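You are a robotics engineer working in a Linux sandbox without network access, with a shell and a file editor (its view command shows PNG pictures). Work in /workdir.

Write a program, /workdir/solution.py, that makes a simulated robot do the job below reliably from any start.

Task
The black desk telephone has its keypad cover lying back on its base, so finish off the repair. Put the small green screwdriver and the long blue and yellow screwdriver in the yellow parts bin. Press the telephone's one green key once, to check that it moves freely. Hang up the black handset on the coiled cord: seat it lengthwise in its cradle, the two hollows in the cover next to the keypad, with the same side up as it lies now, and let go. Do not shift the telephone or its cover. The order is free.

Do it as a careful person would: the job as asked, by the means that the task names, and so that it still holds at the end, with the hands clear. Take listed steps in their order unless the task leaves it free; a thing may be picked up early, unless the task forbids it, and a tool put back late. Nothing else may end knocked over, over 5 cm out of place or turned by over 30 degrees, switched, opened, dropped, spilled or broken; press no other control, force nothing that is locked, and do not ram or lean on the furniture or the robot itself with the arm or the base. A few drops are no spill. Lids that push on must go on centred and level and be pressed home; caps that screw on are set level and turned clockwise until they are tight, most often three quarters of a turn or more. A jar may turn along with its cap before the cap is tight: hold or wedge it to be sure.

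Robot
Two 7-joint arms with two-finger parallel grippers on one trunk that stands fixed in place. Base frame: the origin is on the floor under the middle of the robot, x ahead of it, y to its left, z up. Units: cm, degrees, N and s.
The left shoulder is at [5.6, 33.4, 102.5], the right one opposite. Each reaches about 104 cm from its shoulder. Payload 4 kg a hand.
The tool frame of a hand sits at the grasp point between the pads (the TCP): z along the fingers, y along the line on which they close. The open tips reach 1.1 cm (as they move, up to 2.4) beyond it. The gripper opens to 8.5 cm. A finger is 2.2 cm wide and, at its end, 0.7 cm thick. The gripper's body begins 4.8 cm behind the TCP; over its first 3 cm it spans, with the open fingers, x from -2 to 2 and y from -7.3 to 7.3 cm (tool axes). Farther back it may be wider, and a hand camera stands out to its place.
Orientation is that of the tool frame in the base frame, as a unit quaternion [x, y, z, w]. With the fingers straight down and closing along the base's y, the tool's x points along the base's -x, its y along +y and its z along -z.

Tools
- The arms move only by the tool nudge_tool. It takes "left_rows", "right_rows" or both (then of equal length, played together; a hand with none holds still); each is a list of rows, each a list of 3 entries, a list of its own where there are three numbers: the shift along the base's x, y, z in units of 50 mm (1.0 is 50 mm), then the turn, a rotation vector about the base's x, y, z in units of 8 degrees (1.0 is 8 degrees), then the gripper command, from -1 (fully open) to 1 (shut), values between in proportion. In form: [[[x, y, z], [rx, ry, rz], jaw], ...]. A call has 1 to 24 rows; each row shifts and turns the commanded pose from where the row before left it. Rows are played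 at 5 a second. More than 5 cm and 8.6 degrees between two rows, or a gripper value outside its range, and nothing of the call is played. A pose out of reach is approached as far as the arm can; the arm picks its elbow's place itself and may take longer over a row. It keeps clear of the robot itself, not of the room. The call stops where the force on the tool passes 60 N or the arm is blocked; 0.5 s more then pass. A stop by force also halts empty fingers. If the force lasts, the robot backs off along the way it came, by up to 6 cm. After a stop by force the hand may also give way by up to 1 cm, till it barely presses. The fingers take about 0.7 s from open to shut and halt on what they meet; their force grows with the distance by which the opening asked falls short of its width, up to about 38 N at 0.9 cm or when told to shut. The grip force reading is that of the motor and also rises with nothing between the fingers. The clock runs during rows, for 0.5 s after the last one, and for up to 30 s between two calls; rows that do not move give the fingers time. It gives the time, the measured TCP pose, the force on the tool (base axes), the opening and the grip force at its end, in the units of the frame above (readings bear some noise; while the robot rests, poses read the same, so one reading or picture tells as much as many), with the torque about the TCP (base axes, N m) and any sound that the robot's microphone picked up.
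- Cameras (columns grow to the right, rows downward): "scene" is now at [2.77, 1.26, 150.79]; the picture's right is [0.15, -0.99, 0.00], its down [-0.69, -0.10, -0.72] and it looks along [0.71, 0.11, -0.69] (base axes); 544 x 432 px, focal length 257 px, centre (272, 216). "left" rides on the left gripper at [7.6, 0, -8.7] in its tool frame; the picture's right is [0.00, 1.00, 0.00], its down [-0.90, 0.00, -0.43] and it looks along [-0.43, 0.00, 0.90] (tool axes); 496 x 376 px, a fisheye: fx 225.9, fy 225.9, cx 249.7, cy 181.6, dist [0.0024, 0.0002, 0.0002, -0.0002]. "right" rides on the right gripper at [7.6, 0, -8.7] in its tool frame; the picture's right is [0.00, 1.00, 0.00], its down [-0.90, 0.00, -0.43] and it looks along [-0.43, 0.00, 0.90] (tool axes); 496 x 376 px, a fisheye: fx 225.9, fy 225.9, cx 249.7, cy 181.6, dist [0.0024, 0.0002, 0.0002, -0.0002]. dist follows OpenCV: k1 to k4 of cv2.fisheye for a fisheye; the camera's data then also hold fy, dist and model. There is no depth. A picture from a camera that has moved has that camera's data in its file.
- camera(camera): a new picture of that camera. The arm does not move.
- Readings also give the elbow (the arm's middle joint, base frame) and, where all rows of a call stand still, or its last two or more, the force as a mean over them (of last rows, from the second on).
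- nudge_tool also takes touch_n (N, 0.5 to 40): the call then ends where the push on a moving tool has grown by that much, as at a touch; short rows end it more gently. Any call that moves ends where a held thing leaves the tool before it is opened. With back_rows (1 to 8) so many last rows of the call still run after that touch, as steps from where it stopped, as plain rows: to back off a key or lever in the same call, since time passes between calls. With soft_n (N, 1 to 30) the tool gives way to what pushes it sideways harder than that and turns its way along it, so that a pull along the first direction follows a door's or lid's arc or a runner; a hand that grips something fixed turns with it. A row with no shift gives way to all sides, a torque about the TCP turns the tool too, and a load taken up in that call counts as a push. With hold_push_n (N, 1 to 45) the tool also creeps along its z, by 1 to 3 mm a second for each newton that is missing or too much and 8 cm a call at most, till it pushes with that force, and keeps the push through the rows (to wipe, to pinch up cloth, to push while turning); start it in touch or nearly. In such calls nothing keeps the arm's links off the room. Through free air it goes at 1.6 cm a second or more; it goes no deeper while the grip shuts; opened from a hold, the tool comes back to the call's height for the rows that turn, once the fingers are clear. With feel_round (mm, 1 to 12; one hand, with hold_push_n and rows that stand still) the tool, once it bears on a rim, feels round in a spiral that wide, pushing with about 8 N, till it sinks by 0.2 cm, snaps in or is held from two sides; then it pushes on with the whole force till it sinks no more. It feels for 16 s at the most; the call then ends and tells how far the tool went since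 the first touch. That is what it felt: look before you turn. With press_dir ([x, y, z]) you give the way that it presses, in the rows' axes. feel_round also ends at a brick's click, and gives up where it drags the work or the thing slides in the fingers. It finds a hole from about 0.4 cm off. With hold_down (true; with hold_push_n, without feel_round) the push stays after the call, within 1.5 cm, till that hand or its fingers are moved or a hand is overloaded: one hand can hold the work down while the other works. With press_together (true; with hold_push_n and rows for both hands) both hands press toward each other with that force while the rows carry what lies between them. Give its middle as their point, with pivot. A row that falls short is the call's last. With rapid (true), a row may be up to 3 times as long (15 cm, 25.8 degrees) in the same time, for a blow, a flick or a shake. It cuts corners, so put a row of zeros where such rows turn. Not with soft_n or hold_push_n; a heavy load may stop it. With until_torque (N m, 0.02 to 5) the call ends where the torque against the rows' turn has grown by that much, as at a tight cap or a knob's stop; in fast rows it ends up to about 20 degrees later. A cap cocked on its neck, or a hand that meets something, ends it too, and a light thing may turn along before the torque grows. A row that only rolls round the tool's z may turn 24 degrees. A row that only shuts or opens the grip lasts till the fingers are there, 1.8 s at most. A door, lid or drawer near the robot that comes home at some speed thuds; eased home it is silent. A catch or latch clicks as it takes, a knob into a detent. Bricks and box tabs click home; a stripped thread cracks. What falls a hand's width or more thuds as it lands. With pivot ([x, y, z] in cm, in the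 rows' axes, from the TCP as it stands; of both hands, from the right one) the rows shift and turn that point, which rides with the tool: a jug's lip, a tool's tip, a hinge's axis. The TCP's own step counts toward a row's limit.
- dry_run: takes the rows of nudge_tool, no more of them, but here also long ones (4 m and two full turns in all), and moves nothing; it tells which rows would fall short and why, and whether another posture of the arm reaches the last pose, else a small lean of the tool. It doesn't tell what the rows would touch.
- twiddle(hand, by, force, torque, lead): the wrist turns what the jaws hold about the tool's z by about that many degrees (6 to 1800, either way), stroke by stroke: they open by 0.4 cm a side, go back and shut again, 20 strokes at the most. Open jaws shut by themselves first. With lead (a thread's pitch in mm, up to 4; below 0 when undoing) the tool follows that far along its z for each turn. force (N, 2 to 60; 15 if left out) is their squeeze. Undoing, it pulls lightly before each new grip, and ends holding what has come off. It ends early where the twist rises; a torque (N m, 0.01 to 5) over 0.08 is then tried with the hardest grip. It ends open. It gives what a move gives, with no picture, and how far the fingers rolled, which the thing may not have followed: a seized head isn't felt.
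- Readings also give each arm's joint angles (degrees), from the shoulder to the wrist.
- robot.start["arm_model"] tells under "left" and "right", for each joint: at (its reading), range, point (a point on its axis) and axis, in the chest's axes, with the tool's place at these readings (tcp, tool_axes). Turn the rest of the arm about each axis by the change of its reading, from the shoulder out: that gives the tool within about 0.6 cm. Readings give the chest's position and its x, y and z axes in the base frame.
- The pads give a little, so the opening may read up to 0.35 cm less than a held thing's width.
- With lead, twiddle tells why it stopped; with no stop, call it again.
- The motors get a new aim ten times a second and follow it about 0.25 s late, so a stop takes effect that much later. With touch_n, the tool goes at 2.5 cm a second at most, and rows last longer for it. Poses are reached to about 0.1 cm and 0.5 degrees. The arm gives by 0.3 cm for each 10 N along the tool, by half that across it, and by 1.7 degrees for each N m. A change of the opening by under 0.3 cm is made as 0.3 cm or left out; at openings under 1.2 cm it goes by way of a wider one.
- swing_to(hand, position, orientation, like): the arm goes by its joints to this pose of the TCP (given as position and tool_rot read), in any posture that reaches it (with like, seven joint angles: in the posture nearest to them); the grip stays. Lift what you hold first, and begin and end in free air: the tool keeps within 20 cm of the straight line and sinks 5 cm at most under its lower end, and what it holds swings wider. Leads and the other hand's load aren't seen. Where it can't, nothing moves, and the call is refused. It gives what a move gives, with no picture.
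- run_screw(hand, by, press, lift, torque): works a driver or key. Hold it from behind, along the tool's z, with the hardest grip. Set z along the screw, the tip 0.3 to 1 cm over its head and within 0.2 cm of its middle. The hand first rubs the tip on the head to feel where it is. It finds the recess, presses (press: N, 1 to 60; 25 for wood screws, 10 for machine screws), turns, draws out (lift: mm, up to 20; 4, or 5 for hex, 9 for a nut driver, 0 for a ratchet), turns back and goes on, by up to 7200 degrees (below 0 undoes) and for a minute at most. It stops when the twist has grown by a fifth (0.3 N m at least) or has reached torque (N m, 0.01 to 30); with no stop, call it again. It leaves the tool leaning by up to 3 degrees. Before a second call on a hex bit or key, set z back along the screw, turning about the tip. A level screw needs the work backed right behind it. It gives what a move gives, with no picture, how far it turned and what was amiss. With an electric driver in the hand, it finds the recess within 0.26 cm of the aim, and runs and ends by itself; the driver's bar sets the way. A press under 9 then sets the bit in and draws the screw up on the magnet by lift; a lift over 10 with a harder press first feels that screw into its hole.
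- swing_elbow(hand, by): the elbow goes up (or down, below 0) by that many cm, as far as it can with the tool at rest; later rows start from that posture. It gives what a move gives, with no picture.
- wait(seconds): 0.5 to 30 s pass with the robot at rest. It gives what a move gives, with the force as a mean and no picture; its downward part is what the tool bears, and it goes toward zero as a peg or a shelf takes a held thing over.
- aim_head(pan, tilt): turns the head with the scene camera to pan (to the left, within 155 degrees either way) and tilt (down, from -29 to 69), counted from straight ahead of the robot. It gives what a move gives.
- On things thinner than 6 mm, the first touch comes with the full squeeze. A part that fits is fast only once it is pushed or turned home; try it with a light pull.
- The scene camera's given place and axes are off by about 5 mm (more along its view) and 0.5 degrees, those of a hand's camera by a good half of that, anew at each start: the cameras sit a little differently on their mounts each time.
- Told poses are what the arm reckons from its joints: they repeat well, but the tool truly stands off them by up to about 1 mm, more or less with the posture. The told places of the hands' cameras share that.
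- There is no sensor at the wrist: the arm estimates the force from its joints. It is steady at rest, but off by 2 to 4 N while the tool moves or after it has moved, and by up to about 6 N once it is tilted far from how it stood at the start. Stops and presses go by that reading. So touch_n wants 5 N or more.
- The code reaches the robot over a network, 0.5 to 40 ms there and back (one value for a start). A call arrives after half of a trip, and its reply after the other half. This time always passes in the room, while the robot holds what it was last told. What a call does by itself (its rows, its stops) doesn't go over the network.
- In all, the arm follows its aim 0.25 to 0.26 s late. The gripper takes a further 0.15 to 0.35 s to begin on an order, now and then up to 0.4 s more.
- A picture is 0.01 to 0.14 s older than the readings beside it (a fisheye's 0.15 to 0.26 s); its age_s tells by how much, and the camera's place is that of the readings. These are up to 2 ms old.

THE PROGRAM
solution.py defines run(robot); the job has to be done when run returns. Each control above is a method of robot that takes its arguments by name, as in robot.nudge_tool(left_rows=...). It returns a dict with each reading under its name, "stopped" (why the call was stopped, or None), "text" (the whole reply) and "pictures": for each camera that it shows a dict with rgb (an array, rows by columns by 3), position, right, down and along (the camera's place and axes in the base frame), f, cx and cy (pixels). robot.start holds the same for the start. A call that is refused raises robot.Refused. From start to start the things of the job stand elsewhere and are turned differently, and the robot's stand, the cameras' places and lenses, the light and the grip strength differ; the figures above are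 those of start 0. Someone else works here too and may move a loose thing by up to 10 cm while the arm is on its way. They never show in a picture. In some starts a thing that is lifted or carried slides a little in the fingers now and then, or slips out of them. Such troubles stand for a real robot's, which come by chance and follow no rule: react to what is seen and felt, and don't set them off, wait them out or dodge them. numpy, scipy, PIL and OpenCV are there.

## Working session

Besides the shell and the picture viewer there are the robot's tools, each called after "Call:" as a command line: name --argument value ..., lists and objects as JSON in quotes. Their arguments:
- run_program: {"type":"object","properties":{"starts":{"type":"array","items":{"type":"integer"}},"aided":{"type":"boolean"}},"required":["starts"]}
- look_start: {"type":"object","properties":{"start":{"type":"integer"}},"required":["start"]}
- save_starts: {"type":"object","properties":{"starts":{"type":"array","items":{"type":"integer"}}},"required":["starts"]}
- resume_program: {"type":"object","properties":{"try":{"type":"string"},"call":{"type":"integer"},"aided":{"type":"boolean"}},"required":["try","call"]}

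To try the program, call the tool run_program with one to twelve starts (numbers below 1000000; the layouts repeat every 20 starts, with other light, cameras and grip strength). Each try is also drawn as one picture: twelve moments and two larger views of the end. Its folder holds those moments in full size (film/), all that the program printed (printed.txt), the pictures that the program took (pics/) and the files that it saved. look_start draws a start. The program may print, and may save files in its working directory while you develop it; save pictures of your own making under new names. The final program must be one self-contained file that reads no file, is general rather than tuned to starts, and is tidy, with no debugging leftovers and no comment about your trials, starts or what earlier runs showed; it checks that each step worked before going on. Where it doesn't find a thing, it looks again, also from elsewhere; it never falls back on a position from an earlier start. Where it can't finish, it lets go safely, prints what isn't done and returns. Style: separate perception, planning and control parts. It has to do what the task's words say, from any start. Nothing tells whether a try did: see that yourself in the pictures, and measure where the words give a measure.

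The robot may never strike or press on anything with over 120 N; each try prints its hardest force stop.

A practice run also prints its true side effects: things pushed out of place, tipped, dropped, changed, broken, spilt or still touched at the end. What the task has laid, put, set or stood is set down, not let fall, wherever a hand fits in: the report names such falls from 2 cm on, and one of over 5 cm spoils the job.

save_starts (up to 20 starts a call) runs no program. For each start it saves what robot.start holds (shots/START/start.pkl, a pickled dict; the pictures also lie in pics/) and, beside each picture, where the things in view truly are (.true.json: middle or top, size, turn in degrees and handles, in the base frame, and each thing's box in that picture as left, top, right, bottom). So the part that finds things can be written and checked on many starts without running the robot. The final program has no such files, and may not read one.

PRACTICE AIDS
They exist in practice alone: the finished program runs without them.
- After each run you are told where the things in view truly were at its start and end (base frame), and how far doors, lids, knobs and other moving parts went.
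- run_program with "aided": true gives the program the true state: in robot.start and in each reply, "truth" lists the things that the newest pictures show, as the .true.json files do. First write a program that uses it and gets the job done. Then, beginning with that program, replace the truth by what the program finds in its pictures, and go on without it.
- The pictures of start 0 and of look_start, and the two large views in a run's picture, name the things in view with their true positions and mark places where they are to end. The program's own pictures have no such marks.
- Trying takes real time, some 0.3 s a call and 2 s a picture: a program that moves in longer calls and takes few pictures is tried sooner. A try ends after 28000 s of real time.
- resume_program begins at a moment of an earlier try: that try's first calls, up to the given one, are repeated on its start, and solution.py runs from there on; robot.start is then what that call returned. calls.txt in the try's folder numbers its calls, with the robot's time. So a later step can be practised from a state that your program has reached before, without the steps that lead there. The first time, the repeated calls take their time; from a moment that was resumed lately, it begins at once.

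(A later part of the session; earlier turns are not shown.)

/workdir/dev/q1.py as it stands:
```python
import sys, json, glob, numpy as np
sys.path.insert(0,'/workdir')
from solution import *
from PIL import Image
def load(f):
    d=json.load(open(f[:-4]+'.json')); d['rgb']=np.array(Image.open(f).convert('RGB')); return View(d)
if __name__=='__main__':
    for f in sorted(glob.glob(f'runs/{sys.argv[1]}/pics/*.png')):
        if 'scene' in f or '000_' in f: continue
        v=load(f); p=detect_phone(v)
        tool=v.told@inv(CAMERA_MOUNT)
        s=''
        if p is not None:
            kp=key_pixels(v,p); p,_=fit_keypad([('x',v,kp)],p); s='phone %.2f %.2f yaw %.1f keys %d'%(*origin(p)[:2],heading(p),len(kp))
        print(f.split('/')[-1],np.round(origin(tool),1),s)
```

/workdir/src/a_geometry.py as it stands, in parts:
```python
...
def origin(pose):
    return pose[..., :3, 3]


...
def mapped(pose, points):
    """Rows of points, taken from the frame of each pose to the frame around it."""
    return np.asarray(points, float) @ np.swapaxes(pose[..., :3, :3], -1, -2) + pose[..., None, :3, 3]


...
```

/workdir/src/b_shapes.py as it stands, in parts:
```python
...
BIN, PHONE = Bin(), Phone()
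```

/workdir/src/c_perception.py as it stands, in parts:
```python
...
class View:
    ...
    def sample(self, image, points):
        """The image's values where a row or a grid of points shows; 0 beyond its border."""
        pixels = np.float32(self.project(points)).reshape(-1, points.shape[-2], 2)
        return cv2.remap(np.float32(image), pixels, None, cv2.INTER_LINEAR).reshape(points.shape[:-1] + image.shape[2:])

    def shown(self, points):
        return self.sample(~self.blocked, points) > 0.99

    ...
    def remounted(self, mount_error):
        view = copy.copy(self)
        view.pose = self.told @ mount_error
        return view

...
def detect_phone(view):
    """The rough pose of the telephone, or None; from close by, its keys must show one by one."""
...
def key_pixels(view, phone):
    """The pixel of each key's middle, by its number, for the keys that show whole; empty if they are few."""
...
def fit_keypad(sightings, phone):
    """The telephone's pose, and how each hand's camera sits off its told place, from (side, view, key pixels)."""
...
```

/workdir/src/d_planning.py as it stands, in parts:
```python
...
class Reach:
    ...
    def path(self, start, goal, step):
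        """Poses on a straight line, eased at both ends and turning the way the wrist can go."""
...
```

```bash
cd /workdir && cat src/a_geometry.py src/b_shapes.py
```

```text
"""Finish the telephone repair: press the green key, stow both screwdrivers, hang up the handset.

The parts, in order: geometry, shapes, perception, planning, control and the job itself.
Lengths are in cm, angles in degrees, and a pose is a 4 x 4 matrix in the robot's base frame.
"""
import contextlib
import copy
import itertools
from dataclasses import dataclass
from functools import lru_cache

import cv2
import numpy as np
from numpy.linalg import inv, norm
from scipy import ndimage
from scipy.optimize import least_squares
from scipy.spatial import Delaunay
from scipy.spatial.transform import Rotation

# ======================================================================================
# Geometry
# ======================================================================================


def shift(x=0.0, y=0.0, z=0.0):
    """The pose of a translation; arrays give a stack of poses."""
    offset = np.stack(np.broadcast_arrays(x, y, z), -1)
    pose = np.tile(np.eye(4), offset.shape[:-1] + (1, 1))
    pose[..., :3, 3] = offset
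    return pose


def turn(axis, degrees):
    """The pose of a rotation about "x", "y" or "z"; an array gives a stack of poses."""
    i, j = {"x": (1, 2), "y": (2, 0), "z": (0, 1)}[axis]
    angle = np.radians(degrees)
    pose = np.tile(np.eye(4), np.shape(angle) + (1, 1))
    pose[..., i, i] = pose[..., j, j] = np.cos(angle)
    pose[..., j, i], pose[..., i, j] = np.sin(angle), -np.sin(angle)
    return pose


def rigid(position, rotation):
    pose = shift(*position)
    pose[:3, :3] = rotation.as_matrix()
    return pose


def twist(values):
    """The pose of three shifts and a rotation vector."""
    return rigid(values[:3], Rotation.from_rotvec(values[3:], degrees=True))


def origin(pose):
    return pose[..., :3, 3]


def rotation_of(pose):
    return Rotation.from_matrix(pose[..., :3, :3])


def heading(pose):
    return np.degrees(np.arctan2(pose[..., 1, 0], pose[..., 0, 0]))


def mapped(pose, points):
    """Rows of points, taken from the frame of each pose to the frame around it."""
    return np.asarray(points, float) @ np.swapaxes(pose[..., :3, :3], -1, -2) + pose[..., None, :3, 3]


def apart(a, b):
    """The distance and the angle between two poses."""
    return norm(origin(a) - origin(b)), np.degrees(rotation_of(inv(a) @ b).magnitude())


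def within(a, b, distance, angle):
    return bool(np.less(apart(a, b), (distance, angle)).all())


def wrapped(degrees):
    return (degrees + 180.0) % 360.0 - 180.0


def combinations(*choices):
    """Every combination of the choices, as one flat array for each."""
    return [grid.ravel() for grid in np.meshgrid(*choices, indexing="ij")]


def along_line(corners, step=1.0):
    """Points at most a step apart on the line through the corners."""
    corners = np.asarray(corners, float)
    pieces = [np.linspace(a, b, int(norm(b - a) / step) + 1, endpoint=False)
              for a, b in zip(corners, corners[1:])]
    return np.vstack(pieces + [corners[-1:]])


def tool_pose(position, yaw, lean=0.0, roll=0.0):
    """Fingers down, the camera's side toward yaw, the tips swung toward that side by lean."""
    return shift(*position) @ turn("z", yaw) @ turn("x", roll) @ turn("y", -lean) @ turn("x", 180.0)


# ======================================================================================
# Shapes: what the hand and the things look like, each in its own frame
# ======================================================================================

TABLE = 75.0
WIDE_OPEN = 8.5
CAMERA_MOUNT = shift(7.6, 0.0, -8.7) @ turn("y", -25.5) @ turn("z", 90.0)


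def finger_reach(opening):
    """How far the tips stand beyond the TCP."""
    return np.sqrt(5.75 ** 2 - (opening / 2 - 0.57) ** 2) - 3.3


def finger_outline(opening):
    """Corners (half thickness, y, z) along a finger's outside, from its pad to the palm."""
    pad, tip = opening / 2, finger_reach(opening)
    swing = np.radians(40.06) - np.arcsin((pad - 0.57) / 5.75)
    knuckle_y = 3.81 + 3.15 * np.cos(swing) + 0.41 * np.sin(swing)
    knuckle_z = -8.35 + 3.15 * np.sin(swing) - 0.41 * np.cos(swing)
    return np.array([(1.1, pad, tip), (1.1, pad + 0.75, tip), (1.1, pad + 0.8, tip - 2.6),
                     (1.5, pad + 3.15, tip - 4.7), (1.5, knuckle_y, knuckle_z + 0.4),
                     (1.5, knuckle_y, knuckle_z - 0.5), (1.5, 3.75, -9.3)])


def mirrored(points, sides=(1, -1)):
    return np.vstack([np.asarray(points) * (x, y, 1) for y in sides for x in (1, -1)])


@lru_cache(maxsize=None)
def hand_points(opening):
    """Points on the edges of the fingers, palm, wrist and cameras."""
    ring = np.radians(np.arange(0, 91, 30))
    rings = [np.c_[radius * np.cos(ring), radius * np.sin(ring), np.full(len(ring), z)]
             for radius, z in ((3.75, -9.5), (3.75, -12.0), (4.7, -14.0), (4.7, -17.0), (4.7, -21.0))]
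    boxes = [(6.6, 1.5, -9.6), (9.2, 1.5, -8.3), (10.2, 1.5, -10.4), (5.0, 1.5, -10.5),
             (-5.4, 2.0, -8.1), (-5.4, 2.0, -12.2), (-2.8, 2.0, -8.1), (7.5, 4.5, -14.0), (7.5, 4.5, -17.0)]
    return np.vstack([mirrored(along_line(finger_outline(opening), 1.2)), mirrored(np.vstack(rings)),
                      boxes, np.multiply(boxes, (1, -1, 1))])


def hand_pieces(opening):
    """The corners of convex pieces that cover what a hand's camera sees of its own hand."""
    outline = finger_outline(opening)
    _, pad, tip = outline[0]
    finger = (np.vstack([outline[:3], (1.1, pad, tip - 3.9)]),
              np.vstack([outline[2:], (1.95, pad + 0.1, tip - 4.1), (1.95, 0.7, -8.3)]))
    palm = mirrored([(2.0, 3.0, -5.7), (3.75, 3.75, -9.3)])
    return [mirrored(piece, (side,)) for piece in finger for side in (1, -1)] + [palm]


def corners_of(box):
    """The corners of a box, which is given by its lowest and its highest one."""
    return np.array(list(itertools.product(*np.transpose(box))))


def pieces_of(solid, pose):
    return [mapped(pose, corners_of(box)) for box in solid.boxes]


def middle_of(solid, pose):
    return origin(pose @ solid.middle)


@dataclass(eq=False)
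class Shape:
    """A loose thing as a union of balls (x, y, z, radius), long in x.

    grips gives the places on that axis where it may be taken, the best first, and its width there.
    """
    name: str
    colour: str
    body: np.ndarray
    width: float
    grips: dict
    rest_height: float
    droop: float

    @property
    def middle(self):
        return shift(self.body[:, 0].mean())

    @property
    def parts(self):
        return [self.body]

    @property
    def boxes(self):
        return [((part[:, :3] - part[:, 3:]).min(0), (part[:, :3] + part[:, 3:]).max(0)) for part in self.parts]

    @property
    def edges(self):
        """Points on the long edges of the boxes around it."""
        return np.vstack([along_line(ends, 2.0) for box in self.boxes for ends in zip(*np.split(corners_of(box), 2))])

    def lying(self, x, y, yaw, floor=TABLE):
        return shift(x, y, floor + self.rest_height) @ turn("z", yaw) @ turn("y", self.droop)

    def gaps(self, pose, eye, rays):
        """By how much each ray from the eye misses what has the thing's colour; negative where it hits."""
        centres = mapped(pose, self.body[:, :3]) - eye
        return (np.sqrt(np.maximum((centres ** 2).sum(1) - (rays @ centres.T) ** 2, 0)) - self.body[:, 3]).min(1)


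@dataclass(eq=False)
class Screwdriver(Shape):
    """The body is the handle, whose cap and inlays have the trim colour; x runs toward the tip."""
    trim: str
    cap_edge: float
    shaft: np.ndarray

    @property
    def parts(self):
        return [self.body, self.shaft]

    @property
    def rod(self):
        """A few of its balls, from end to end."""
        return np.vstack([self.body[::4], self.shaft[::-5]])

    def gaps(self, pose, eye, rays):
        start, ways = mapped(inv(pose), [eye])[0], rays @ pose[:3, :3]
        across = norm(ways[:, 1:], axis=1)
        nearest = -(ways[:, 1:] @ start[1:]) / across
        depth = np.sqrt(np.maximum(self.body[0, 3] ** 2 + nearest ** 2 - start[1:] @ start[1:], 0))
        into_cap = (self.cap_edge - start[0]) * across - (nearest - depth) * ways[:, 0]
        return np.maximum(super().gaps(pose, eye, rays), into_cap)


def turned_profile(*profile):
    """Balls that fill a round part, from pairs (x, radius)."""
    x, radius = along_line(profile, 0.35).T
    return np.c_[x, 0 * x, 0 * x, radius]


def rounded_bar(radius, *sections):
    """Balls that fill a bar with rounded edges, from sections (x, half width, top, bottom)."""
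    return np.array([(x, y, z, radius) for x, half, top, bottom in along_line(sections, 0.8)
                     for y in np.linspace(radius - half, half - radius, 5)
                     for z in np.linspace(top - radius, bottom + radius, 1 + int(top - bottom > 2.2 * radius))])


BLUE = Screwdriver("blue screwdriver", "blue",
                   turned_profile((-9.6, 1.38), (-8.0, 1.34), (-5.5, 1.18), (-3.6, 0.96), (-2.54, 1.12)),
                   width=2.7, grips={-5.7: 2.7, -3.6: 2.2, -6.5: 2.75, -7.3: 2.8, 2.5: 0.6, 5.0: 0.6, 7.5: 0.6},
                   rest_height=0.9, droop=3.0, trim="yellow", cap_edge=-9.95,
                   shaft=turned_profile((-1.4, 0.3), (10.7, 0.3)))
GREEN = Screwdriver("green screwdriver", "green",
                    turned_profile((-5.25, 0.77), (-0.4, 0.77), (0.7, 0.5), (1.36, 0.53)),
                    width=1.55, grips=dict.fromkeys((-2.2, -1.2, -3.2, -4.2), 1.55), rest_height=0.63, droop=3.0,
                    trim="dark", cap_edge=-5.2, shaft=turned_profile((1.8, 0.15), (5.8, 0.15)))

# The handset's frame is in the middle of its bar; x runs toward the earpiece.
HANDSET = Shape("handset", "dark",
                rounded_bar(0.95, (-8.67, 2.03, -0.45, -2.57), (-7.45, 2.22, -0.05, -3.0), (-5.3, 2.24, 0.1, -2.8),
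                            (-3.55, 2.13, 0.55, -1.35), (0.0, 2.1, 1.0, -0.9), (3.15, 2.18, 0.72, -1.4),
                            (5.0, 2.32, 0.36, -3.0), (7.75, 2.42, -0.23, -3.0), (8.62, 2.14, -0.42, -2.56)),
                width=4.4, grips={0.0: 4.4}, rest_height=3.0, droop=0.0)


class Bin:
    """The bin's frame is on the table under its middle; y runs from its low front to its back."""
    name, colour, middle = "parts bin", "yellow", np.eye(4)
    HEIGHT, FRONT_HEIGHT, FLOOR = 12.5, 6.5, 0.3
    INNER_X, INNER_Y, LEDGE_Y = 6.95, 11.1, 10.2
    body = mirrored([(7.15, 11.3, 0.0), (7.5, 11.65, HEIGHT)])
    boxes = [((-7.5, -11.75, 0.0), (7.5, 11.75, HEIGHT))]
    # The walls as a hand inside meets them: the sides, the back with its ledge, the front and its two posts.
    walls = [((-30.0, -12.0, 0.0), (-7.1, 30.0, HEIGHT)), ((7.1, -12.0, 0.0), (30.0, 30.0, HEIGHT)),
             ((-30.0, LEDGE_Y, 0.0), (30.0, 30.0, HEIGHT)), ((-30.0, -30.0, 0.0), (30.0, -INNER_Y, FRONT_HEIGHT)),
             ((-30.0, -30.0, 0.0), (-5.0, -INNER_Y, HEIGHT)), ((5.0, -30.0, 0.0), (30.0, -INNER_Y, HEIGHT))]

    def encloses(self, point):
        return abs(point[0]) < self.INNER_X + 0.2 and abs(point[1]) < self.INNER_Y + 0.2

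    def gaps(self, pose, eye, rays):
        corners = mapped(pose, self.body) - eye
        normals = np.array([np.cross(a, b) for a, b in itertools.permutations(corners, 2)])
        normals /= norm(normals, axis=1, keepdims=True)
        outward = normals[(normals @ corners.T < 1e-6).all(1)]
        return (rays @ outward.T).max(1) * norm(corners, axis=1).mean()


class Phone:
    """The telephone's frame is on the table under its cover's middle; y runs from the keys to the display."""
    name, middle = "telephone", np.eye(4)
    KEY_PLANE = shift(z=3.97) @ turn("x", 5.0)
    KEY_TRAVEL = 0.3
    # Each key's x, y, width and length in that plane; the green one comes first.
    KEYS = np.array([(6.31, -6.6, 1.93, 1.06)]
                    + [(x, y, 1.75, 1.27) for x in (-0.66, 1.57, 3.8) for y in (-6.7, -4.87, -3.03, -1.19)]
                    + [(6.31, y, 1.5, 0.82) for y in (-4.92, -3.59, -2.27, -0.94)])
    GREEN_KEY = KEY_PLANE @ shift(*KEYS[0, :2])
    KEYPAD = KEY_PLANE @ shift(3.0, -3.8)
    # What a thing on the cover rests on, and the pose of the handset in the cradle's two hollows.
    COVER = shift(z=3.2) @ turn("x", 5.0)
    CRADLE = shift(-5.3, -1.15, 2.8) @ turn("x", 5.0) @ turn("z", 90.0) @ shift(z=HANDSET.rest_height)
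    boxes = [((-8.75, -8.9, 0.0), (8.75, 9.1, 3.7)), ((-8.2, 1.5, 0.0), (8.2, 8.8, 4.5)),
             ((-1.6, -3.0, 0.0), (8.2, 1.5, 4.1)), ((-8.8, -7.0, 0.0), (9.0, 11.4, 3.4))]

    def encloses(self, point):
        return abs(point[0]) < 10.0 and abs(point[1]) < 11.0


BIN, PHONE = Bin(), Phone()
```

```bash
cd /workdir && cat src/f_job.py
```

```text
# ======================================================================================
# The job
# ======================================================================================

ROUNDS = 3
TRIES = 4
HANDOVER_COST = 3.0  # of laying a screwdriver down on its way to the bin and taking it anew


class Job:
    def __init__(self, robot):
        self.robot, readings = robot, dict(robot.start)
        self.arms = {side: Arm(robot, side, readings) for side in ("left", "right")}
        self.reaches = [arm.reach for arm in self.arms.values()]
        self.scene = Scene()
        self.load = None
        self.failed_grasps = []
        self.laid_in_bin, self.seen_in_bin = set(), set()
        self.key_pressed = self.hung_up = False

    # ---- looking ----

    def bring(self, side, pose):
        """Swings one hand to a pose above the bench, with the other one parked."""
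        for arm in self.arms.values():
            if arm.side != side:
                arm.park()
        arm = self.arms[side]
        arm.withdraw()
        if not within(arm.pose, pose, 1.0, 1.0):
            arm.swing(pose)
        return arm

    def look_at(self, target, solid, reaches=None, **wishes):
        """Points a hand's camera at a spot, past all but the thing looked for; returns the arm and its picture."""
        parked = [arm.side for arm in self.arms.values() if arm.parked]
        obstacles = Obstacles(self.scene, solid, inside_bin=self.scene.over(BIN, target))
        side, pose = plan_view(reaches or self.reaches, parked, target, obstacles, **wishes)
        if side is None:
            raise Setback("no hand can look there")
        arm = self.bring(side, pose)
        return arm, arm.look()

    def survey(self):
        """Gets the arms out of the head camera's way, finds the large things with it and readies the hands' cameras."""
        for arm in self.arms.values():
            arm.draw_in()
            arm.park()
        pan, tilt = self.robot.start["head pan, tilt"]
        for aside in (0, 20, -20):
            if aside:
                self.arms["left"].call("aim_head", pan=pan + aside, tilt=tilt)
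            view = View(self.robot.camera(camera="scene")["pictures"]["scene"])
            if all([solid in self.scene.poses or self.scene.locate(view, solid) for solid in (PHONE, BIN, HANDSET)]):
                break
        self.require(PHONE)
        for arm in self.arms.values():
            self.calibrate(arm)

    def find(self, solid):
        """Has a hand's camera look at a thing from close by, searching the bench if need be."""
        for spot in plan_search(self.scene, solid):
            for _ in range(2):
                try:
                    _, view = self.look_at(spot, solid)
                except Setback:
                    break
                shows = self.scene.locate(view, solid)
                self.scene.take_in(view, solid)
                if not shows:
                    break
                looked_at, spot = spot, plan_search(self.scene, solid)[0]
                if norm(spot - looked_at) < 8.0:
                    return
        raise Setback(f"the {solid.name} is not to be seen")

    def require(self, *solids):
        for solid in solids:
            if solid not in self.scene.poses:
                self.find(solid)

    def measure_keypad(self, arm, view):
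        mount_errors = self.scene.measure_keypad(arm.side, view)
        for side, mount_error in (mount_errors or {}).items():
            self.arms[side].mount_error = mount_error
        return mount_errors is not None

    def calibrate(self, arm):
        """Looks at the keypad from several sides, which tells how the hand's camera sits on its mount."""
        if arm.calibrated:
            return
        views = []
        for swivel, distance in ((-60.0, 25.0), (60.0, 25.0), (0.0, 36.0)):
            keypad = origin(self.scene.poses[PHONE] @ PHONE.KEYPAD)
            views.append(self.look_at(keypad, PHONE, [arm.reach], distance=distance, swivel=swivel)[1])
            arm.calibrated |= self.measure_keypad(arm, views[-1])
        self.scene.map_clutter(*(view.remounted(arm.mount_error) for view in views))

    # ---- taking and carrying ----

    def grasps(self, shape):
        grasps = plan_taking(self.scene, shape, self.reaches)
        for grasp in grasps:
            grasp.cost += 0.5 * sum(within(grasp.tool, failed, 0.7, 10.0) for failed in self.failed_grasps)
        return grasps

    def refine(self, arm, shape, grasp):
        """The same style of grasp by a new picture, or None if the thing is no longer there."""
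        before, view = self.scene.poses[shape], arm.look()
        if not self.scene.locate(view, shape) or not within(self.scene.poses[shape], before, 2.5, 15.0):
            return None
        self.scene.locate(view, BIN)
        self.scene.map_clutter(view)
        return min((new for new in self.grasps(shape) if new.style[:3] == grasp.style[:3]),
                   key=lambda new: new.cost + abs(new.style[3] - grasp.style[3]), default=None)

    def push_free(self, shape):
        """Pushes a screwdriver along whatever it lies too close to for a grasp."""
        on_table = shape is not HANDSET and not self.scene.in_bin(shape)
        push = plan_push(self.scene, shape, self.reaches) if on_table else Push()
        if push.side is None:
            raise Setback(f"no hand can take the {shape.name} where it lies")
        arm = self.bring(push.side, self.arms[push.side].reach.raised(push.start))
        arm.set_opening(0.0)
        arm.glide(shift(z=APPROACH) @ push.start)
        if arm.feel_toward(push.start) < 0.5 and arm.feel_toward(push.stroke @ push.start) < 2.0:
            self.scene.lay(shape, push.stroke @ self.scene.poses[shape])
        arm.withdraw()

    def hover_over(self, shape, onward_cost):
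        """Brings a hand straight above a thing; returns the grasp, or None if it has to be planned anew."""
        self.find(shape)
        grasp, _ = choose_grasp(self.grasps(shape), onward_cost)
        if grasp is None:
            self.push_free(shape)
            return None
        arm = self.arms[grasp.side]
        self.calibrate(arm)
        self.bring(arm.side, arm.reach.raised(grasp.tool))
        for _ in range(2):
            if (grasp := self.refine(arm, shape, grasp)) is None:
                return None
            arm.set_opening(grasp.opening)
            arm.glide(shift(z=OVER_RIM if self.scene.in_bin(shape) else APPROACH) @ grasp.tool)
        return grasp

    def close_on(self, shape, grasp):
        """Goes down around a thing and shuts the fingers; returns whether they hold it."""
        arm, expected = self.arms[grasp.side], self.scene.poses[shape]
        if arm.feel_toward(grasp.entering(grasp.opening)) > 0.45:
            self.failed_grasps.append(grasp.tool)
            return False
        seen, fit = refit_lying(arm.look(), shape, expected)
        hard_to_see = grasp.on_shaft or self.scene.on_phone(shape)
        if not hard_to_see and (fit < 0.45 or apart(seen, expected)[0] > 1.3):
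            self.failed_grasps.append(grasp.tool)
            return False
        for opening in np.arange(grasp.opening - 1.2, grasp.width + 1.4, -1.2):
            arm.glide(min(arm.aim, grasp.entering(opening), key=lambda pose: -origin(pose)[2]))
            arm.set_opening(opening)
            arm.glide(grasp.entering(opening))
        arm.glide(grasp.tool)
        arm.set_opening(0.0)
        if abs(arm.width - grasp.width) < min(0.5, 0.6 * grasp.width):
            return True
        self.failed_grasps.append(grasp.tool)
        arm.set_opening(grasp.opening)
        return False

    def pick_up(self, shape, onward_cost):
        for _ in range(TRIES):
            grasp = self.hover_over(shape, onward_cost)
            if grasp is None or not self.close_on(shape, grasp):
                continue
            arm = self.arms[grasp.side]
            in_the_open = None if shape is HANDSET else plan_drag(self.scene, shape, grasp, arm.reach)
            self.load, pose = Load(arm, shape, grasp), self.scene.poses.pop(shape)
            if in_the_open is None:
                arm.glide(way_up(self.scene, shape, pose) @ grasp.tool, 1.5)
                return
            arm.feel_toward(in_the_open)
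            self.let_go(NARROW_GAP)
        raise Setback(f"the fingers did not get hold of the {shape.name}")

    def look_at_load(self):
        """Sees how the thing now sits in the fingers; returns the picture without it."""
        load = self.load
        view = load.arm.look()
        behind = self.scene.pieces(PHONE) if load.shape is HANDSET else []
        pose, fit = fit_held(view.without(behind), load.shape, load.pose, load.grasp.style[1])
        if not load.gripped or fit < 0.25:
            raise Setback(f"the {load.shape.name} is not in the fingers as it was taken")
        if fit > 0.55:
            load.grasp.hold = inv(load.arm.pose) @ pose
        return view.without(pieces_of(load.shape, load.pose))

    def carry(self, goal):
        arm = self.load.arm
        poses = plan_carry(arm.reach, arm.aim, goal, self.load.points, Obstacles(self.scene))
        arm.glide(poses[0], 2.0)
        arm.travel(poses[1:])
        arm.glide(goal, 2.0)

    def let_go(self, gap=RELEASE_GAP):
        load, self.load = self.load, None
        self.scene.lay(load.shape, load.pose)
        load.arm.set_opening(load.grasp.width + gap)
        load.arm.withdraw()

    def lay_on_table(self, tool):
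        self.carry(shift(z=APPROACH) @ tool)
        self.load.arm.feel_toward(tool)
        self.let_go()

    def recover(self):
        """After a setback: a thing still in the hand goes back to where it was taken, and the hands go up."""
        if (load := self.load) is not None:
            load.arm.call("wait", seconds=1.0)
            self.failed_grasps.append(load.grasp.tool)
            with contextlib.suppress(Setback):
                if load.gripped:
                    self.lay_on_table(load.grasp.tool)
            with contextlib.suppress(Setback):
                if self.load is not None and load.gripped:
                    load.arm.feel_toward(shift(z=TABLE - lowest(load.arm.aim, load.points)) @ load.arm.aim)
            if self.load is not None:
                self.let_go()
        for arm in self.arms.values():
            arm.withdraw()

    # ---- the key ----

    def press_key(self):
        self.require(PHONE)
        side, on_key = plan_press(self.scene.poses[PHONE], self.reaches, Obstacles(self.scene, PHONE))
        if side is None:
            raise Setback("the green key is out of reach")
        arm = self.arms[side]
        self.calibrate(arm)

        def over_key(height):
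            return self.scene.poses[PHONE] @ PHONE.GREEN_KEY @ shift(z=height) @ on_key

        self.bring(side, arm.reach.raised(over_key(0.0)))
        arm.glide(over_key(5.0))
        if not (arm.calibrated and self.measure_keypad(arm, arm.look())):
            raise Setback("the keypad does not show from close by")
        arm.set_opening(0.0)
        arm.glide(over_key(0.6), 1.5)
        inward = origin(over_key(-1.0)) - origin(over_key(0.0))
        self.key_pressed = arm.press(over_key(0.0), inward, np.arange(-0.15, 1.0, 0.15), 8.0)
        arm.withdraw()
        if not self.key_pressed:
            raise Setback("the green key did not click")

    # ---- the screwdrivers ----

    def into_bin(self, shape, grasp, near=None):
        return plan_into_bin(self.scene, shape, grasp, self.arms[grasp.side].reach, near)

    def lower_into_bin(self, dearest):
        """Returns whether the screwdriver was laid in the bin; if not, it is still in the hand."""
        load, arm = self.load, self.load.arm
        self.look_at_load()
        plan = self.into_bin(load.shape, load.grasp)
        if plan.cost > dearest:
            return False
        self.carry(plan.above)
        for attempt in range(TRIES):
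            if not self.scene.locate(self.look_at_load(), BIN):
                return False
            before, plan = plan, self.into_bin(load.shape, load.grasp, plan.tool)
            if plan.cost > dearest + 1.5:
                return False
            self.carry(plan.above)
            if not within(plan.tool, before.tool, 3.0, 15.0):
                continue
            past_ledge = shift(z=APPROACH - OVER_RIM) @ plan.above
            if (all(arm.feel_toward(pose) < 0.5 for pose in (past_ledge, shift(z=APPROACH) @ plan.tool))
                    and arm.feel_toward(plan.tool) < 1.4 + 0.5 * attempt):
                self.let_go()
                return True
            arm.glide(shift(z=max(origin(past_ledge)[2] - origin(arm.aim)[2], 0.0)) @ arm.aim, 1.0)
            arm.glide(past_ledge, 1.0)
            arm.glide(plan.above, 1.0)
        return False

    def hand_over(self):
        """Lays the screwdriver on the table in such a way that a new grasp gets it into the bin."""
        load, obstacles, costs = self.load, Obstacles(self.scene), {}

        def to_bin(grasp):
            if grasp.style not in costs:
                costs[grasp.style] = self.into_bin(load.shape, grasp).cost
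            return costs[grasp.style]

        def onward_cost(lying):
            return choose_grasp(plan_grasps(load.shape, lying, self.reaches, obstacles, PLAIN_FIT), to_bin)[1]

        plan = plan_onto_table(self.scene, load.shape, load.grasp, load.arm.reach, onward_cost)
        if plan.tool is None:
            raise Setback(f"there is no room to lay the {load.shape.name} down")
        self.lay_on_table(plan.tool)

    def check_bin(self):
        for _ in range(2):
            _, view = self.look_at(origin(self.scene.poses[BIN]), BIN, distance=36.0)
            if self.scene.locate(view, BIN):
                self.scene.take_in(view, BIN)
                self.seen_in_bin = self.scene.look_into_bin(view)
                self.laid_in_bin &= self.seen_in_bin
                return
            self.find(BIN)
        raise Setback("the inside of the bin is not to be seen")

    def stowed(self, shape):
        return shape in self.laid_in_bin & self.seen_in_bin

    def stow(self, shape):
        """Lays a screwdriver in the bin; one that has merely dropped in may be propped up, and is taken anew."""
        self.require(PHONE, BIN)
        for dearest in HANDOVER_COST + np.arange(TRIES + 1):
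            self.check_bin()
            if self.stowed(shape):
                return
            self.pick_up(shape, lambda grasp, most=dearest: min(self.into_bin(shape, grasp).cost, most))
            if self.lower_into_bin(dearest + 0.5):
                self.laid_in_bin.add(shape)
            else:
                self.hand_over()
        raise Setback(f"the {shape.name} does not go into the bin")

    # ---- the handset ----

    def onto_cradle(self, grasp):
        obstacles = Obstacles(self.scene, HANDSET, clutter_weight=0.0)
        return plan_onto_cradle(grasp, self.arms[grasp.side].reach, self.scene.poses[PHONE], obstacles)

    def seat_handset(self, tool):
        """Sets the handset down and loosens the grip; if the hook is not down then, it is gripped again."""
        arm, clicks = self.load.arm, self.load.arm.clicks
        if arm.feel_toward(shift(z=2.0) @ tool) > 0.3:
            return False
        arm.press(tool, np.array((0.0, 0.0, -1.0)), np.arange(-1.6, 1.3, 0.2), 6.0)
        if origin(arm.pose)[2] > origin(tool)[2] + 0.5:
            return False
        arm.set_opening(self.load.grasp.width + RELEASE_GAP)
        hook_down = (arm.clicks - clicks) % 2 == 1
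        if not hook_down:
            arm.set_opening(0.0)
        return hook_down

    def hang_up(self):
        self.require(PHONE)
        self.pick_up(HANDSET, lambda grasp: self.onto_cradle(grasp).cost)
        load, arm = self.load, self.load.arm
        for _ in range(TRIES):
            # Beside the telephone the handset stands out against the table, and the keypad shows.
            beside = shift(*(-11.0 * self.scene.poses[PHONE][:3, 0]))
            self.carry(beside @ self.onto_cradle(load.grasp).above)
            self.measure_keypad(arm, self.look_at_load())
            plan = self.onto_cradle(load.grasp)
            self.carry(plan.above)
            if self.seat_handset(plan.tool):
                self.let_go()
                self.scene.poses[HANDSET] = plan.thing
                return self.check_cradle()
            arm.glide(plan.above, 1.5)
        raise Setback("the handset did not settle on the hook")

    def check_cradle(self):
        for swivel in (0.0, 45.0, -45.0):
            keypad = origin(self.scene.poses[PHONE] @ PHONE.KEYPAD)
            arm, view = self.look_at(keypad, PHONE, distance=28.0, swivel=swivel)
            if self.measure_keypad(arm, view) and shows_hung_up(view, self.scene.poses[PHONE]):
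                self.hung_up = True
                return
        raise Setback("the handset does not show in the cradle")

    # ---- all of it ----

    def open_steps(self):
        steps = (("press the green key", self.key_pressed, self.press_key),
                 ("put the green screwdriver in the bin", self.stowed(GREEN), lambda: self.stow(GREEN)),
                 ("put the blue screwdriver in the bin", self.stowed(BLUE), lambda: self.stow(BLUE)),
                 ("hang up the handset", self.hung_up, self.hang_up))
        return {name: step for name, done, step in steps if not done}

    def attempt(self, name, step):
        """Returns whether a step ran through; after a setback the hands are empty and clear again."""
        try:
            step()
            return True
        except (Setback, ValueError, LookupError, cv2.error) as setback:
            print(f"Could not {name}: {setback}")
            with contextlib.suppress(Setback):
                self.recover()
            return False

    def work(self):
        self.attempt("survey the bench", self.survey)
        for _ in range(ROUNDS):
            for name, step in self.open_steps().items():
                any(self.attempt(name, step) for _ in range(3))
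        for arm in self.arms.values():
            self.attempt("park an arm", arm.park)
        print("Not done: " + "; ".join(self.open_steps()) if self.open_steps() else "Done.")


def run(robot):
    Job(robot).work()
```

```bash
cd /workdir && cat src/c_perception.py | sed -n 330,591p
```

```text
        guess = pose @ shift(grip, 0.0, rise) @ turn("y", pitch) @ shift(slide - grip)
        fitted = fit_outline(view, shape, guess, IN_FINGERS)
        fit = agreement(view, shape, fitted) - 0.02 * abs(slide) - 0.07 * abs(rise) - 0.03 * np.sqrt(abs(pitch))
        if fit > 0.8 and not found:
            return fitted, fit
        found.append((fitted, fit, (shape.gaps(fitted, view.eye, coloured) < 0).sum()))
    enough = 0.7 * max(covered * (fit > 0.4) for _, fit, covered in found)
    return max(((fitted, fit) for fitted, fit, covered in found if covered >= enough), key=lambda pair: pair[1])


def detect_bin(view, earlier=None):
    """The pose of the bin, or None; its front is the end with the label and the gap above it."""
    if earlier is not None:
        pose = fit_outline(view, BIN, earlier, ON_TABLE)
        unmoved = within(pose, earlier, 0.7, 3.0)
        if agreement(view, BIN, pose, 0.6 if unmoved else 0.3) > 0.8:
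            return pose
        if unmoved and agreement(view, BIN, pose, 0.1) > 0.8:
            return earlier
    yellow = view.mask("yellow")
    labels, count = ndimage.label(morphed(yellow, cv2.MORPH_OPEN, 2))
    found = []
    for label in 1 + np.argsort(-np.bincount(labels.ravel(), minlength=count + 1)[1:])[:3]:
        ray = view.rays(view.pixels[labels == label].mean(0))
        x, y, _ = view.eye + ray * (TABLE + BIN.HEIGHT / 2 - view.eye[2]) / min(ray[2], -0.05)
        seen_area = (labels == label).sum() * view.pixel_size(BIN, shift(x, y, TABLE)) ** 2
        if seen_area > 100 and np.hypot(x - view.area[0], y - view.area[1]) < view.area[2]:
            poses = [fit_outline(view, BIN, shift(x, y, TABLE) @ turn("z", yaw), ON_TABLE, 4.0)
                     for yaw in range(0, 180, 30)]
            found += [(agreement(view, BIN, pose), pose) for pose in poses]
    score, pose = max(found, key=lambda pair: pair[0], default=(0.0, None))
    if score < 0.7:
        return None
    ways = (pose, pose @ turn("z", 180.0))
    if earlier is not None:
        return min(ways, key=lambda way: apart(way, earlier)[1])
    front = np.stack(combinations(np.arange(-5, 5.1, 0.5), -11.6, np.arange(2, 11.6, 0.5)), -1)
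    return max(ways, key=lambda way: view.sample(~yellow & ~view.blocked, mapped(way, front)).mean())


def showing_in_bin(view, shape, bin_pose):
    """Where a screwdriver's handle shows over the bin's floor, or None."""
    cell = 0.2
    grid = plane_grid(shift(z=BIN.FLOOR + shape.rest_height), BIN.INNER_Y, cell)
    points = mapped(bin_pose, grid[np.abs(grid[..., 0]) < BIN.INNER_X])
    points = points[view.sample(view.mask(shape.colour), points) > 0.5]
    return points.mean(0) if len(points) * cell ** 2 > shape.width else None


# ---- the telephone: by its keys ----


def keypad_template(cell):
    """The brightness of the telephone's cover, seen from above."""
    x, y, _ = np.moveaxis(plane_grid(np.eye(4), round(8.4 / cell) * cell, cell / 3), -1, 0)
    picture = np.full(x.shape, 0.2, np.float32)
    patches = [(3.1, 1.85, 9.2, 3.3, 0.7), (3.1, 6.0, 9.2, 5.0, 0.4), (3.1, 5.6, 7.4, 3.0, 0.85),
               (-5.1, -3.0, 1.6, 1.0, 0.9)] + [(*key, 0.85) for key in PHONE.KEYS]
    for middle_x, middle_y, width, length, level in patches:
        picture[(np.abs(x - middle_x) < width / 2) & (np.abs(y - middle_y) < length / 2)] = level
    return cv2.blur(picture, (3, 3))[::3, ::3].copy()


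def detect_phone(view):
    """The rough pose of the telephone, or None; from close by, its keys must show one by one."""
    level = np.where(view.blocked, 0.3, np.minimum(view.rgb.max(-1), 1.0))
    height = TABLE + origin(PHONE.KEYPAD)[2]
    x, y, yaw, _ = matches(view, level, keypad_template(0.4), 0.4, height, view.area, range(0, 360, 8), 1)[0]
    yaws = yaw + np.arange(-8, 9)
    x, y, yaw, score = matches(view, level, keypad_template(0.2), 0.2, height, (x, y, 11.0), yaws, 1)[0]
    pose = shift(x, y, TABLE) @ turn("z", yaw)
    return pose if score > 0.5 and (view.fisheye is None or key_pixels(view, pose)) else None


def key_pixels(view, phone):
    """The pixel of each key's middle, by its number, for the keys that show whole; empty if they are few."""
    cell = 0.04
    grid = plane_grid(phone @ PHONE.KEYPAD, 5.6, cell)
    level, hidden = view.sample(view.rgb.max(-1), grid), ~view.shown(grid)
    low, high = np.percentile(level, (15, 92))
    bright = morphed(level > low + 0.42 * (high - low), cv2.MORPH_CLOSE, 2)
    labels, count = ndimage.label(morphed(ndimage.binary_fill_holes(bright), cv2.MORPH_OPEN, 2))
    found = {}
    for label in range(1, count + 1):
        key = convex_patches(labels == label)
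        middle = grid[key].mean(0)
        offsets = norm(PHONE.KEYS[:, :2] - mapped(inv(phone @ PHONE.KEY_PLANE), [middle])[0, :2], axis=1)
        number = np.argmin(offsets)
        share = key.sum() * cell ** 2 / PHONE.KEYS[number, 2:].prod()
        if offsets[number] < 0.6 and 0.7 < share < 1.3 and not hidden[morphed(key, cv2.MORPH_DILATE, 3)].any():
            found[number] = view.project(middle)
    return found if len(found) >= 8 else {}


def fit_keypad(sightings, phone):
    """The telephone's pose, and how each hand's camera sits off its told place, from (side, view, key pixels)."""
    sides = sorted({side for side, *_ in sightings})
    keys = mapped(PHONE.KEY_PLANE, PHONE.KEYS[:, :3] * (1, 1, 0))

    def unpack(values):
        mount_errors = {side: twist(row * (0.2, 0.2, 0.35, 0.3, 0.3, 0.3))
                        for side, row in zip(sides, values[3:].reshape(-1, 6))}
        return phone @ shift(*values[:2]) @ turn("z", 5 * values[2]), mount_errors

    def errors(values):
        pose, mount_errors = unpack(values)
        offsets = [view.project(mapped(pose, keys[list(seen)]), view.told @ mount_errors[side]) - list(seen.values())
                   for side, view, seen in sightings]
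        return np.r_[np.concatenate(offsets).ravel() / 0.7, values]

    return unpack(least_squares(errors, np.zeros(3 + 6 * len(sides)), loss="soft_l1").x)


def shows_hung_up(view, phone):
    """Whether the handset's mouth end stands out over the telephone's front, as it does from the cradle."""
    end = np.stack(combinations(np.arange(-8.8, -7.5, 0.2), np.arange(-1.2, 1.3, 0.2), -0.3), -1)
    return view.sample(view.mask("dark"), mapped(phone @ PHONE.CRADLE, end)).mean() > 0.8


# ---- everything together ----


class Clutter:
    """Whatever else stands on the table, as the cells of space that no picture has shown to be empty.

    A cell is empty if the bare table shows behind it, or if two pictures disagree on its colour.
    """
    CELL, HEIGHT, RANGE = 0.4, 5.5, 42.0

    def __init__(self):
        self.levels = TABLE + np.arange(self.CELL / 2, self.HEIGHT + 2.0, self.CELL)
        self.grid = np.stack([plane_grid(shift(*WORK_AREA[:2], z), WORK_AREA[2], self.CELL) for z in self.levels])
        self.darkest, self.brightest = np.ones(self.grid.shape, np.float32), np.zeros(self.grid.shape, np.float32)
        self.open = np.zeros(self.grid.shape[:3], bool)
        self.gaps, self.rooms = np.full(self.open.shape, self.HEIGHT), np.zeros(self.open.shape[1:])

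    def index(self, points):
        """The level, row and column of each point."""
        return np.moveaxis((points - self.grid[0, 0, 0]) / self.CELL, -1, 0)[::-1]

    def carve(self, view):
        _, rows, columns = self.index(view.eye + [[-self.RANGE], [self.RANGE]]).astype(int).clip(0)
        window = np.s_[:, slice(*rows), slice(*columns)]
        table = morphed(view.mask("white"), cv2.MORPH_OPEN, 2)
        seen = view.sample(np.dstack([np.sqrt(view.rgb.clip(0, 1)), ~view.blocked, table]), self.grid[window])
        colours, shown = seen[..., :3], seen[..., 3:4] > 0.99
        np.minimum(self.darkest[window], colours, out=self.darkest[window], where=shown)
        np.maximum(self.brightest[window], colours, out=self.brightest[window], where=shown)
        self.open[window] |= seen[..., 4] > 0.99

    def under(self, pieces):
        """The columns of cells that convex pieces stand in or next to."""
        mask = np.zeros(self.rooms.shape, np.uint8)
        for corners in pieces:
            cv2.fillConvexPoly(mask, cv2.convexHull(np.int32(np.rint(self.index(corners)[:0:-1].T))), 1)
        return morphed(mask, cv2.MORPH_DILATE, 1)

    def settle(self, fixed_pieces, loose_pieces):
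        """Works out the distances anew, leaving out the known things; the room that a loose one takes is empty."""
        for corners in loose_pieces:
            self.open[self.levels < corners[:, 2].max() + self.CELL] |= self.under([corners])
        spread = (self.brightest - self.darkest).max(-1)
        taken = (spread >= 0) & (spread < 0.3) & ~self.open & ~self.under(fixed_pieces)
        taken[self.levels > TABLE + self.HEIGHT] = False
        standing = ndimage.binary_opening(np.logical_or.accumulate(taken[::-1])[::-1], np.ones((1, 3, 3)))
        self.gaps = ndimage.distance_transform_edt(~standing, self.CELL)
        self.rooms = ndimage.distance_transform_edt(self.open[0], self.CELL)

    def gap(self, points):
        """How far each point is from the clutter."""
        return ndimage.map_coordinates(self.gaps, self.index(points), order=1, mode="nearest")

    def room(self, points):
        """How far the table is bare around each point."""
        return ndimage.map_coordinates(self.rooms, self.index(points)[1:], order=0, mode="nearest")


class Scene:
    """What is known of the bench: the poses of the things on it and the clutter between them."""

    def __init__(self):
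        self.poses, self.certainties, self.sightings, self.footprints = {}, {}, [], []
        self.clutter = Clutter()

    def pieces(self, *solids):
        return [piece for solid in solids if solid in self.poses for piece in pieces_of(solid, self.poses[solid])]

    def over_table(self, points):
        """Which points lie between places where things were seen, and so surely within the table's edges."""
        return Delaunay(np.vstack(self.footprints)[:, :2]).find_simplex(points[..., :2]) >= 0

    def over(self, solid, point):
        return solid in self.poses and solid.encloses(mapped(inv(self.poses[solid]), [point])[0])

    def in_bin(self, shape):
        return shape in self.poses and self.over(BIN, middle_of(shape, self.poses[shape]))

    def on_phone(self, shape):
        return shape is HANDSET and shape in self.poses and self.over(PHONE, origin(self.poses[shape]))

    def lay(self, shape, pose):
        """Notes that a thing lies below a pose: on the table, on the bin's floor or on the telephone."""
        floor = TABLE + BIN.FLOOR * self.over(BIN, middle_of(shape, pose))
        self.poses[shape] = shape.lying(*origin(pose)[:2], heading(pose), floor)
        if self.on_phone(shape):
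            local = inv(self.poses[PHONE]) @ pose
            self.poses[shape] = self.poses[PHONE] @ PHONE.COVER @ shape.lying(*origin(local)[:2], heading(local), 0.0)

    def locate(self, view, solid):
        """Looks for a thing in a picture and keeps its pose; returns whether it is accounted for.

        A handset let go over the telephone, black on black, counts as lying there unless it shows elsewhere.
        """
        if isinstance(solid, Shape):
            view = view.without(self.pieces(PHONE)) if solid is HANDSET else view
            earlier, certainty = self.poses.get(solid), self.certainties.get(solid)
            pose, self.certainties[solid] = detect_lying(view, solid, earlier, certainty)
            if pose is not None:
                self.lay(solid, pose)
        elif (pose := detect_bin(view, self.poses.get(BIN)) if solid is BIN else detect_phone(view)) is not None:
            self.poses[solid] = pose
        if pose is not None:
            self.footprints += self.pieces(solid)
        return pose is not None or self.on_phone(solid)

    def take_in(self, view, *left_out):
        """Updates the clutter and the things in a picture, unless they are known to be elsewhere."""
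        for solid in (BIN, HANDSET, BLUE, GREEN):
            in_view = solid is BIN or solid not in self.poses or view.shows(solid, self.poses[solid])
            if in_view and solid not in left_out:
                self.locate(view, solid)
        self.map_clutter(view)

    def map_clutter(self, *views):
        for view in views:
            self.clutter.carve(view.without(self.pieces(PHONE, BIN)))
        self.clutter.settle(self.pieces(PHONE, BIN), self.pieces(BLUE, GREEN, HANDSET))

    def measure_keypad(self, side, view):
        """Refines the telephone's pose by a hand's picture; returns the cameras' mount errors, or None."""
        phone = self.poses[PHONE]
        pixels = key_pixels(view, phone) if self.sightings else {}
        if not pixels:
            phone = detect_phone(view)
            if phone is None:
                return None
            pixels = key_pixels(view, phone)
            if apart(phone, self.poses[PHONE])[0] > 1.5:
                self.sightings.clear()
        self.sightings.append((side, view, pixels))
        self.poses[PHONE], mount_errors = fit_keypad(self.sightings, phone)
        return mount_errors

    def look_into_bin(self, view):
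        """Returns the screwdrivers that show in the bin, and notes them there."""
        inside = {shape: showing_in_bin(view, shape, self.poses[BIN]) for shape in (BLUE, GREEN)}
        for shape, handle in inside.items():
            if handle is not None and not self.in_bin(shape):
                self.lay(shape, shift(*handle) @ turn("z", heading(self.poses[BIN]) + 90.0) @ inv(shape.middle))
        return {shape for shape, handle in inside.items() if handle is not None}
```

```bash
cd /workdir && cat > dev/cable.py <<'E'
import sys, glob; sys.path.insert(0,'/workdir/dev'); sys.path.insert(0,'/workdir')
from q1 import *
from PIL import Image, ImageDraw
tiles=[]
for run in sys.argv[1:]:
    best=None
    for f in sorted(glob.glob(f'runs/{run}/pics/*.png'))[:14]:
        if 'scene' in f or '000_' in f: continue
        v=load(f); p=detect_phone(v)
        if p is None: continue
        kp=key_pixels(v,p); p,me=fit_keypad([('x',v,kp)],p); v=v.remounted(me['x'])
        xs,ys=np.meshgrid(np.arange(-12,22,0.07),np.arange(38,4,-0.07))
        pts=mapped(p,np.stack([xs,ys,0*xs+0.2],-1))
        sh=v.shown(pts).mean()+ (origin(v.told)[2]>108)*0.2 - norm((v.eye-mapped(p,[(5,20,0)])[0])[:2])/100
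        if best is None or sh>best[0]: best=(sh,v.sample(v.rgb,pts),f)
    if best is None: continue
    im=Image.fromarray(np.uint8(np.clip(best[1],0,1)*255)); d=ImageDraw.Draw(im)
    for x in range(-10,22,5): d.line([((x+12)/0.07,0),((x+12)/0.07,500)],fill=(255,0,0) if x==0 else (255,160,160)); d.text(((x+12)/0.07+2,12),str(x),fill=(200,0,0))
    for y in range(5,38,5): d.line([(0,(38-y)/0.07),(500,(38-y)/0.07)],fill=(255,160,160)); d.text((2,(38-y)/0.07),str(y),fill=(200,0,0))
    if hasattr(PHONE,'LEAD'):
        for x,y,*_ in PHONE.LEAD: d.ellipse([(x+12)/0.07-1,(38-y)/0.07-1,(x+12)/0.07+1,(38-y)/0.07+1],fill=(0,255,0))
    d.text((2,0),best[2],fill=(0,0,255)); tiles.append(np.array(im))
while len(tiles)%3: tiles.append(0*tiles[0])
Image.fromarray(np.vstack([np.hstack(tiles[i:i+3]) for i in range(0,len(tiles),3)])).save('/tmp/cable.png')
E
python dev/cable.py 043_start8 043_start11 043_start12 043_start14 043_start17 043_start18
```

```text
(no output)
```

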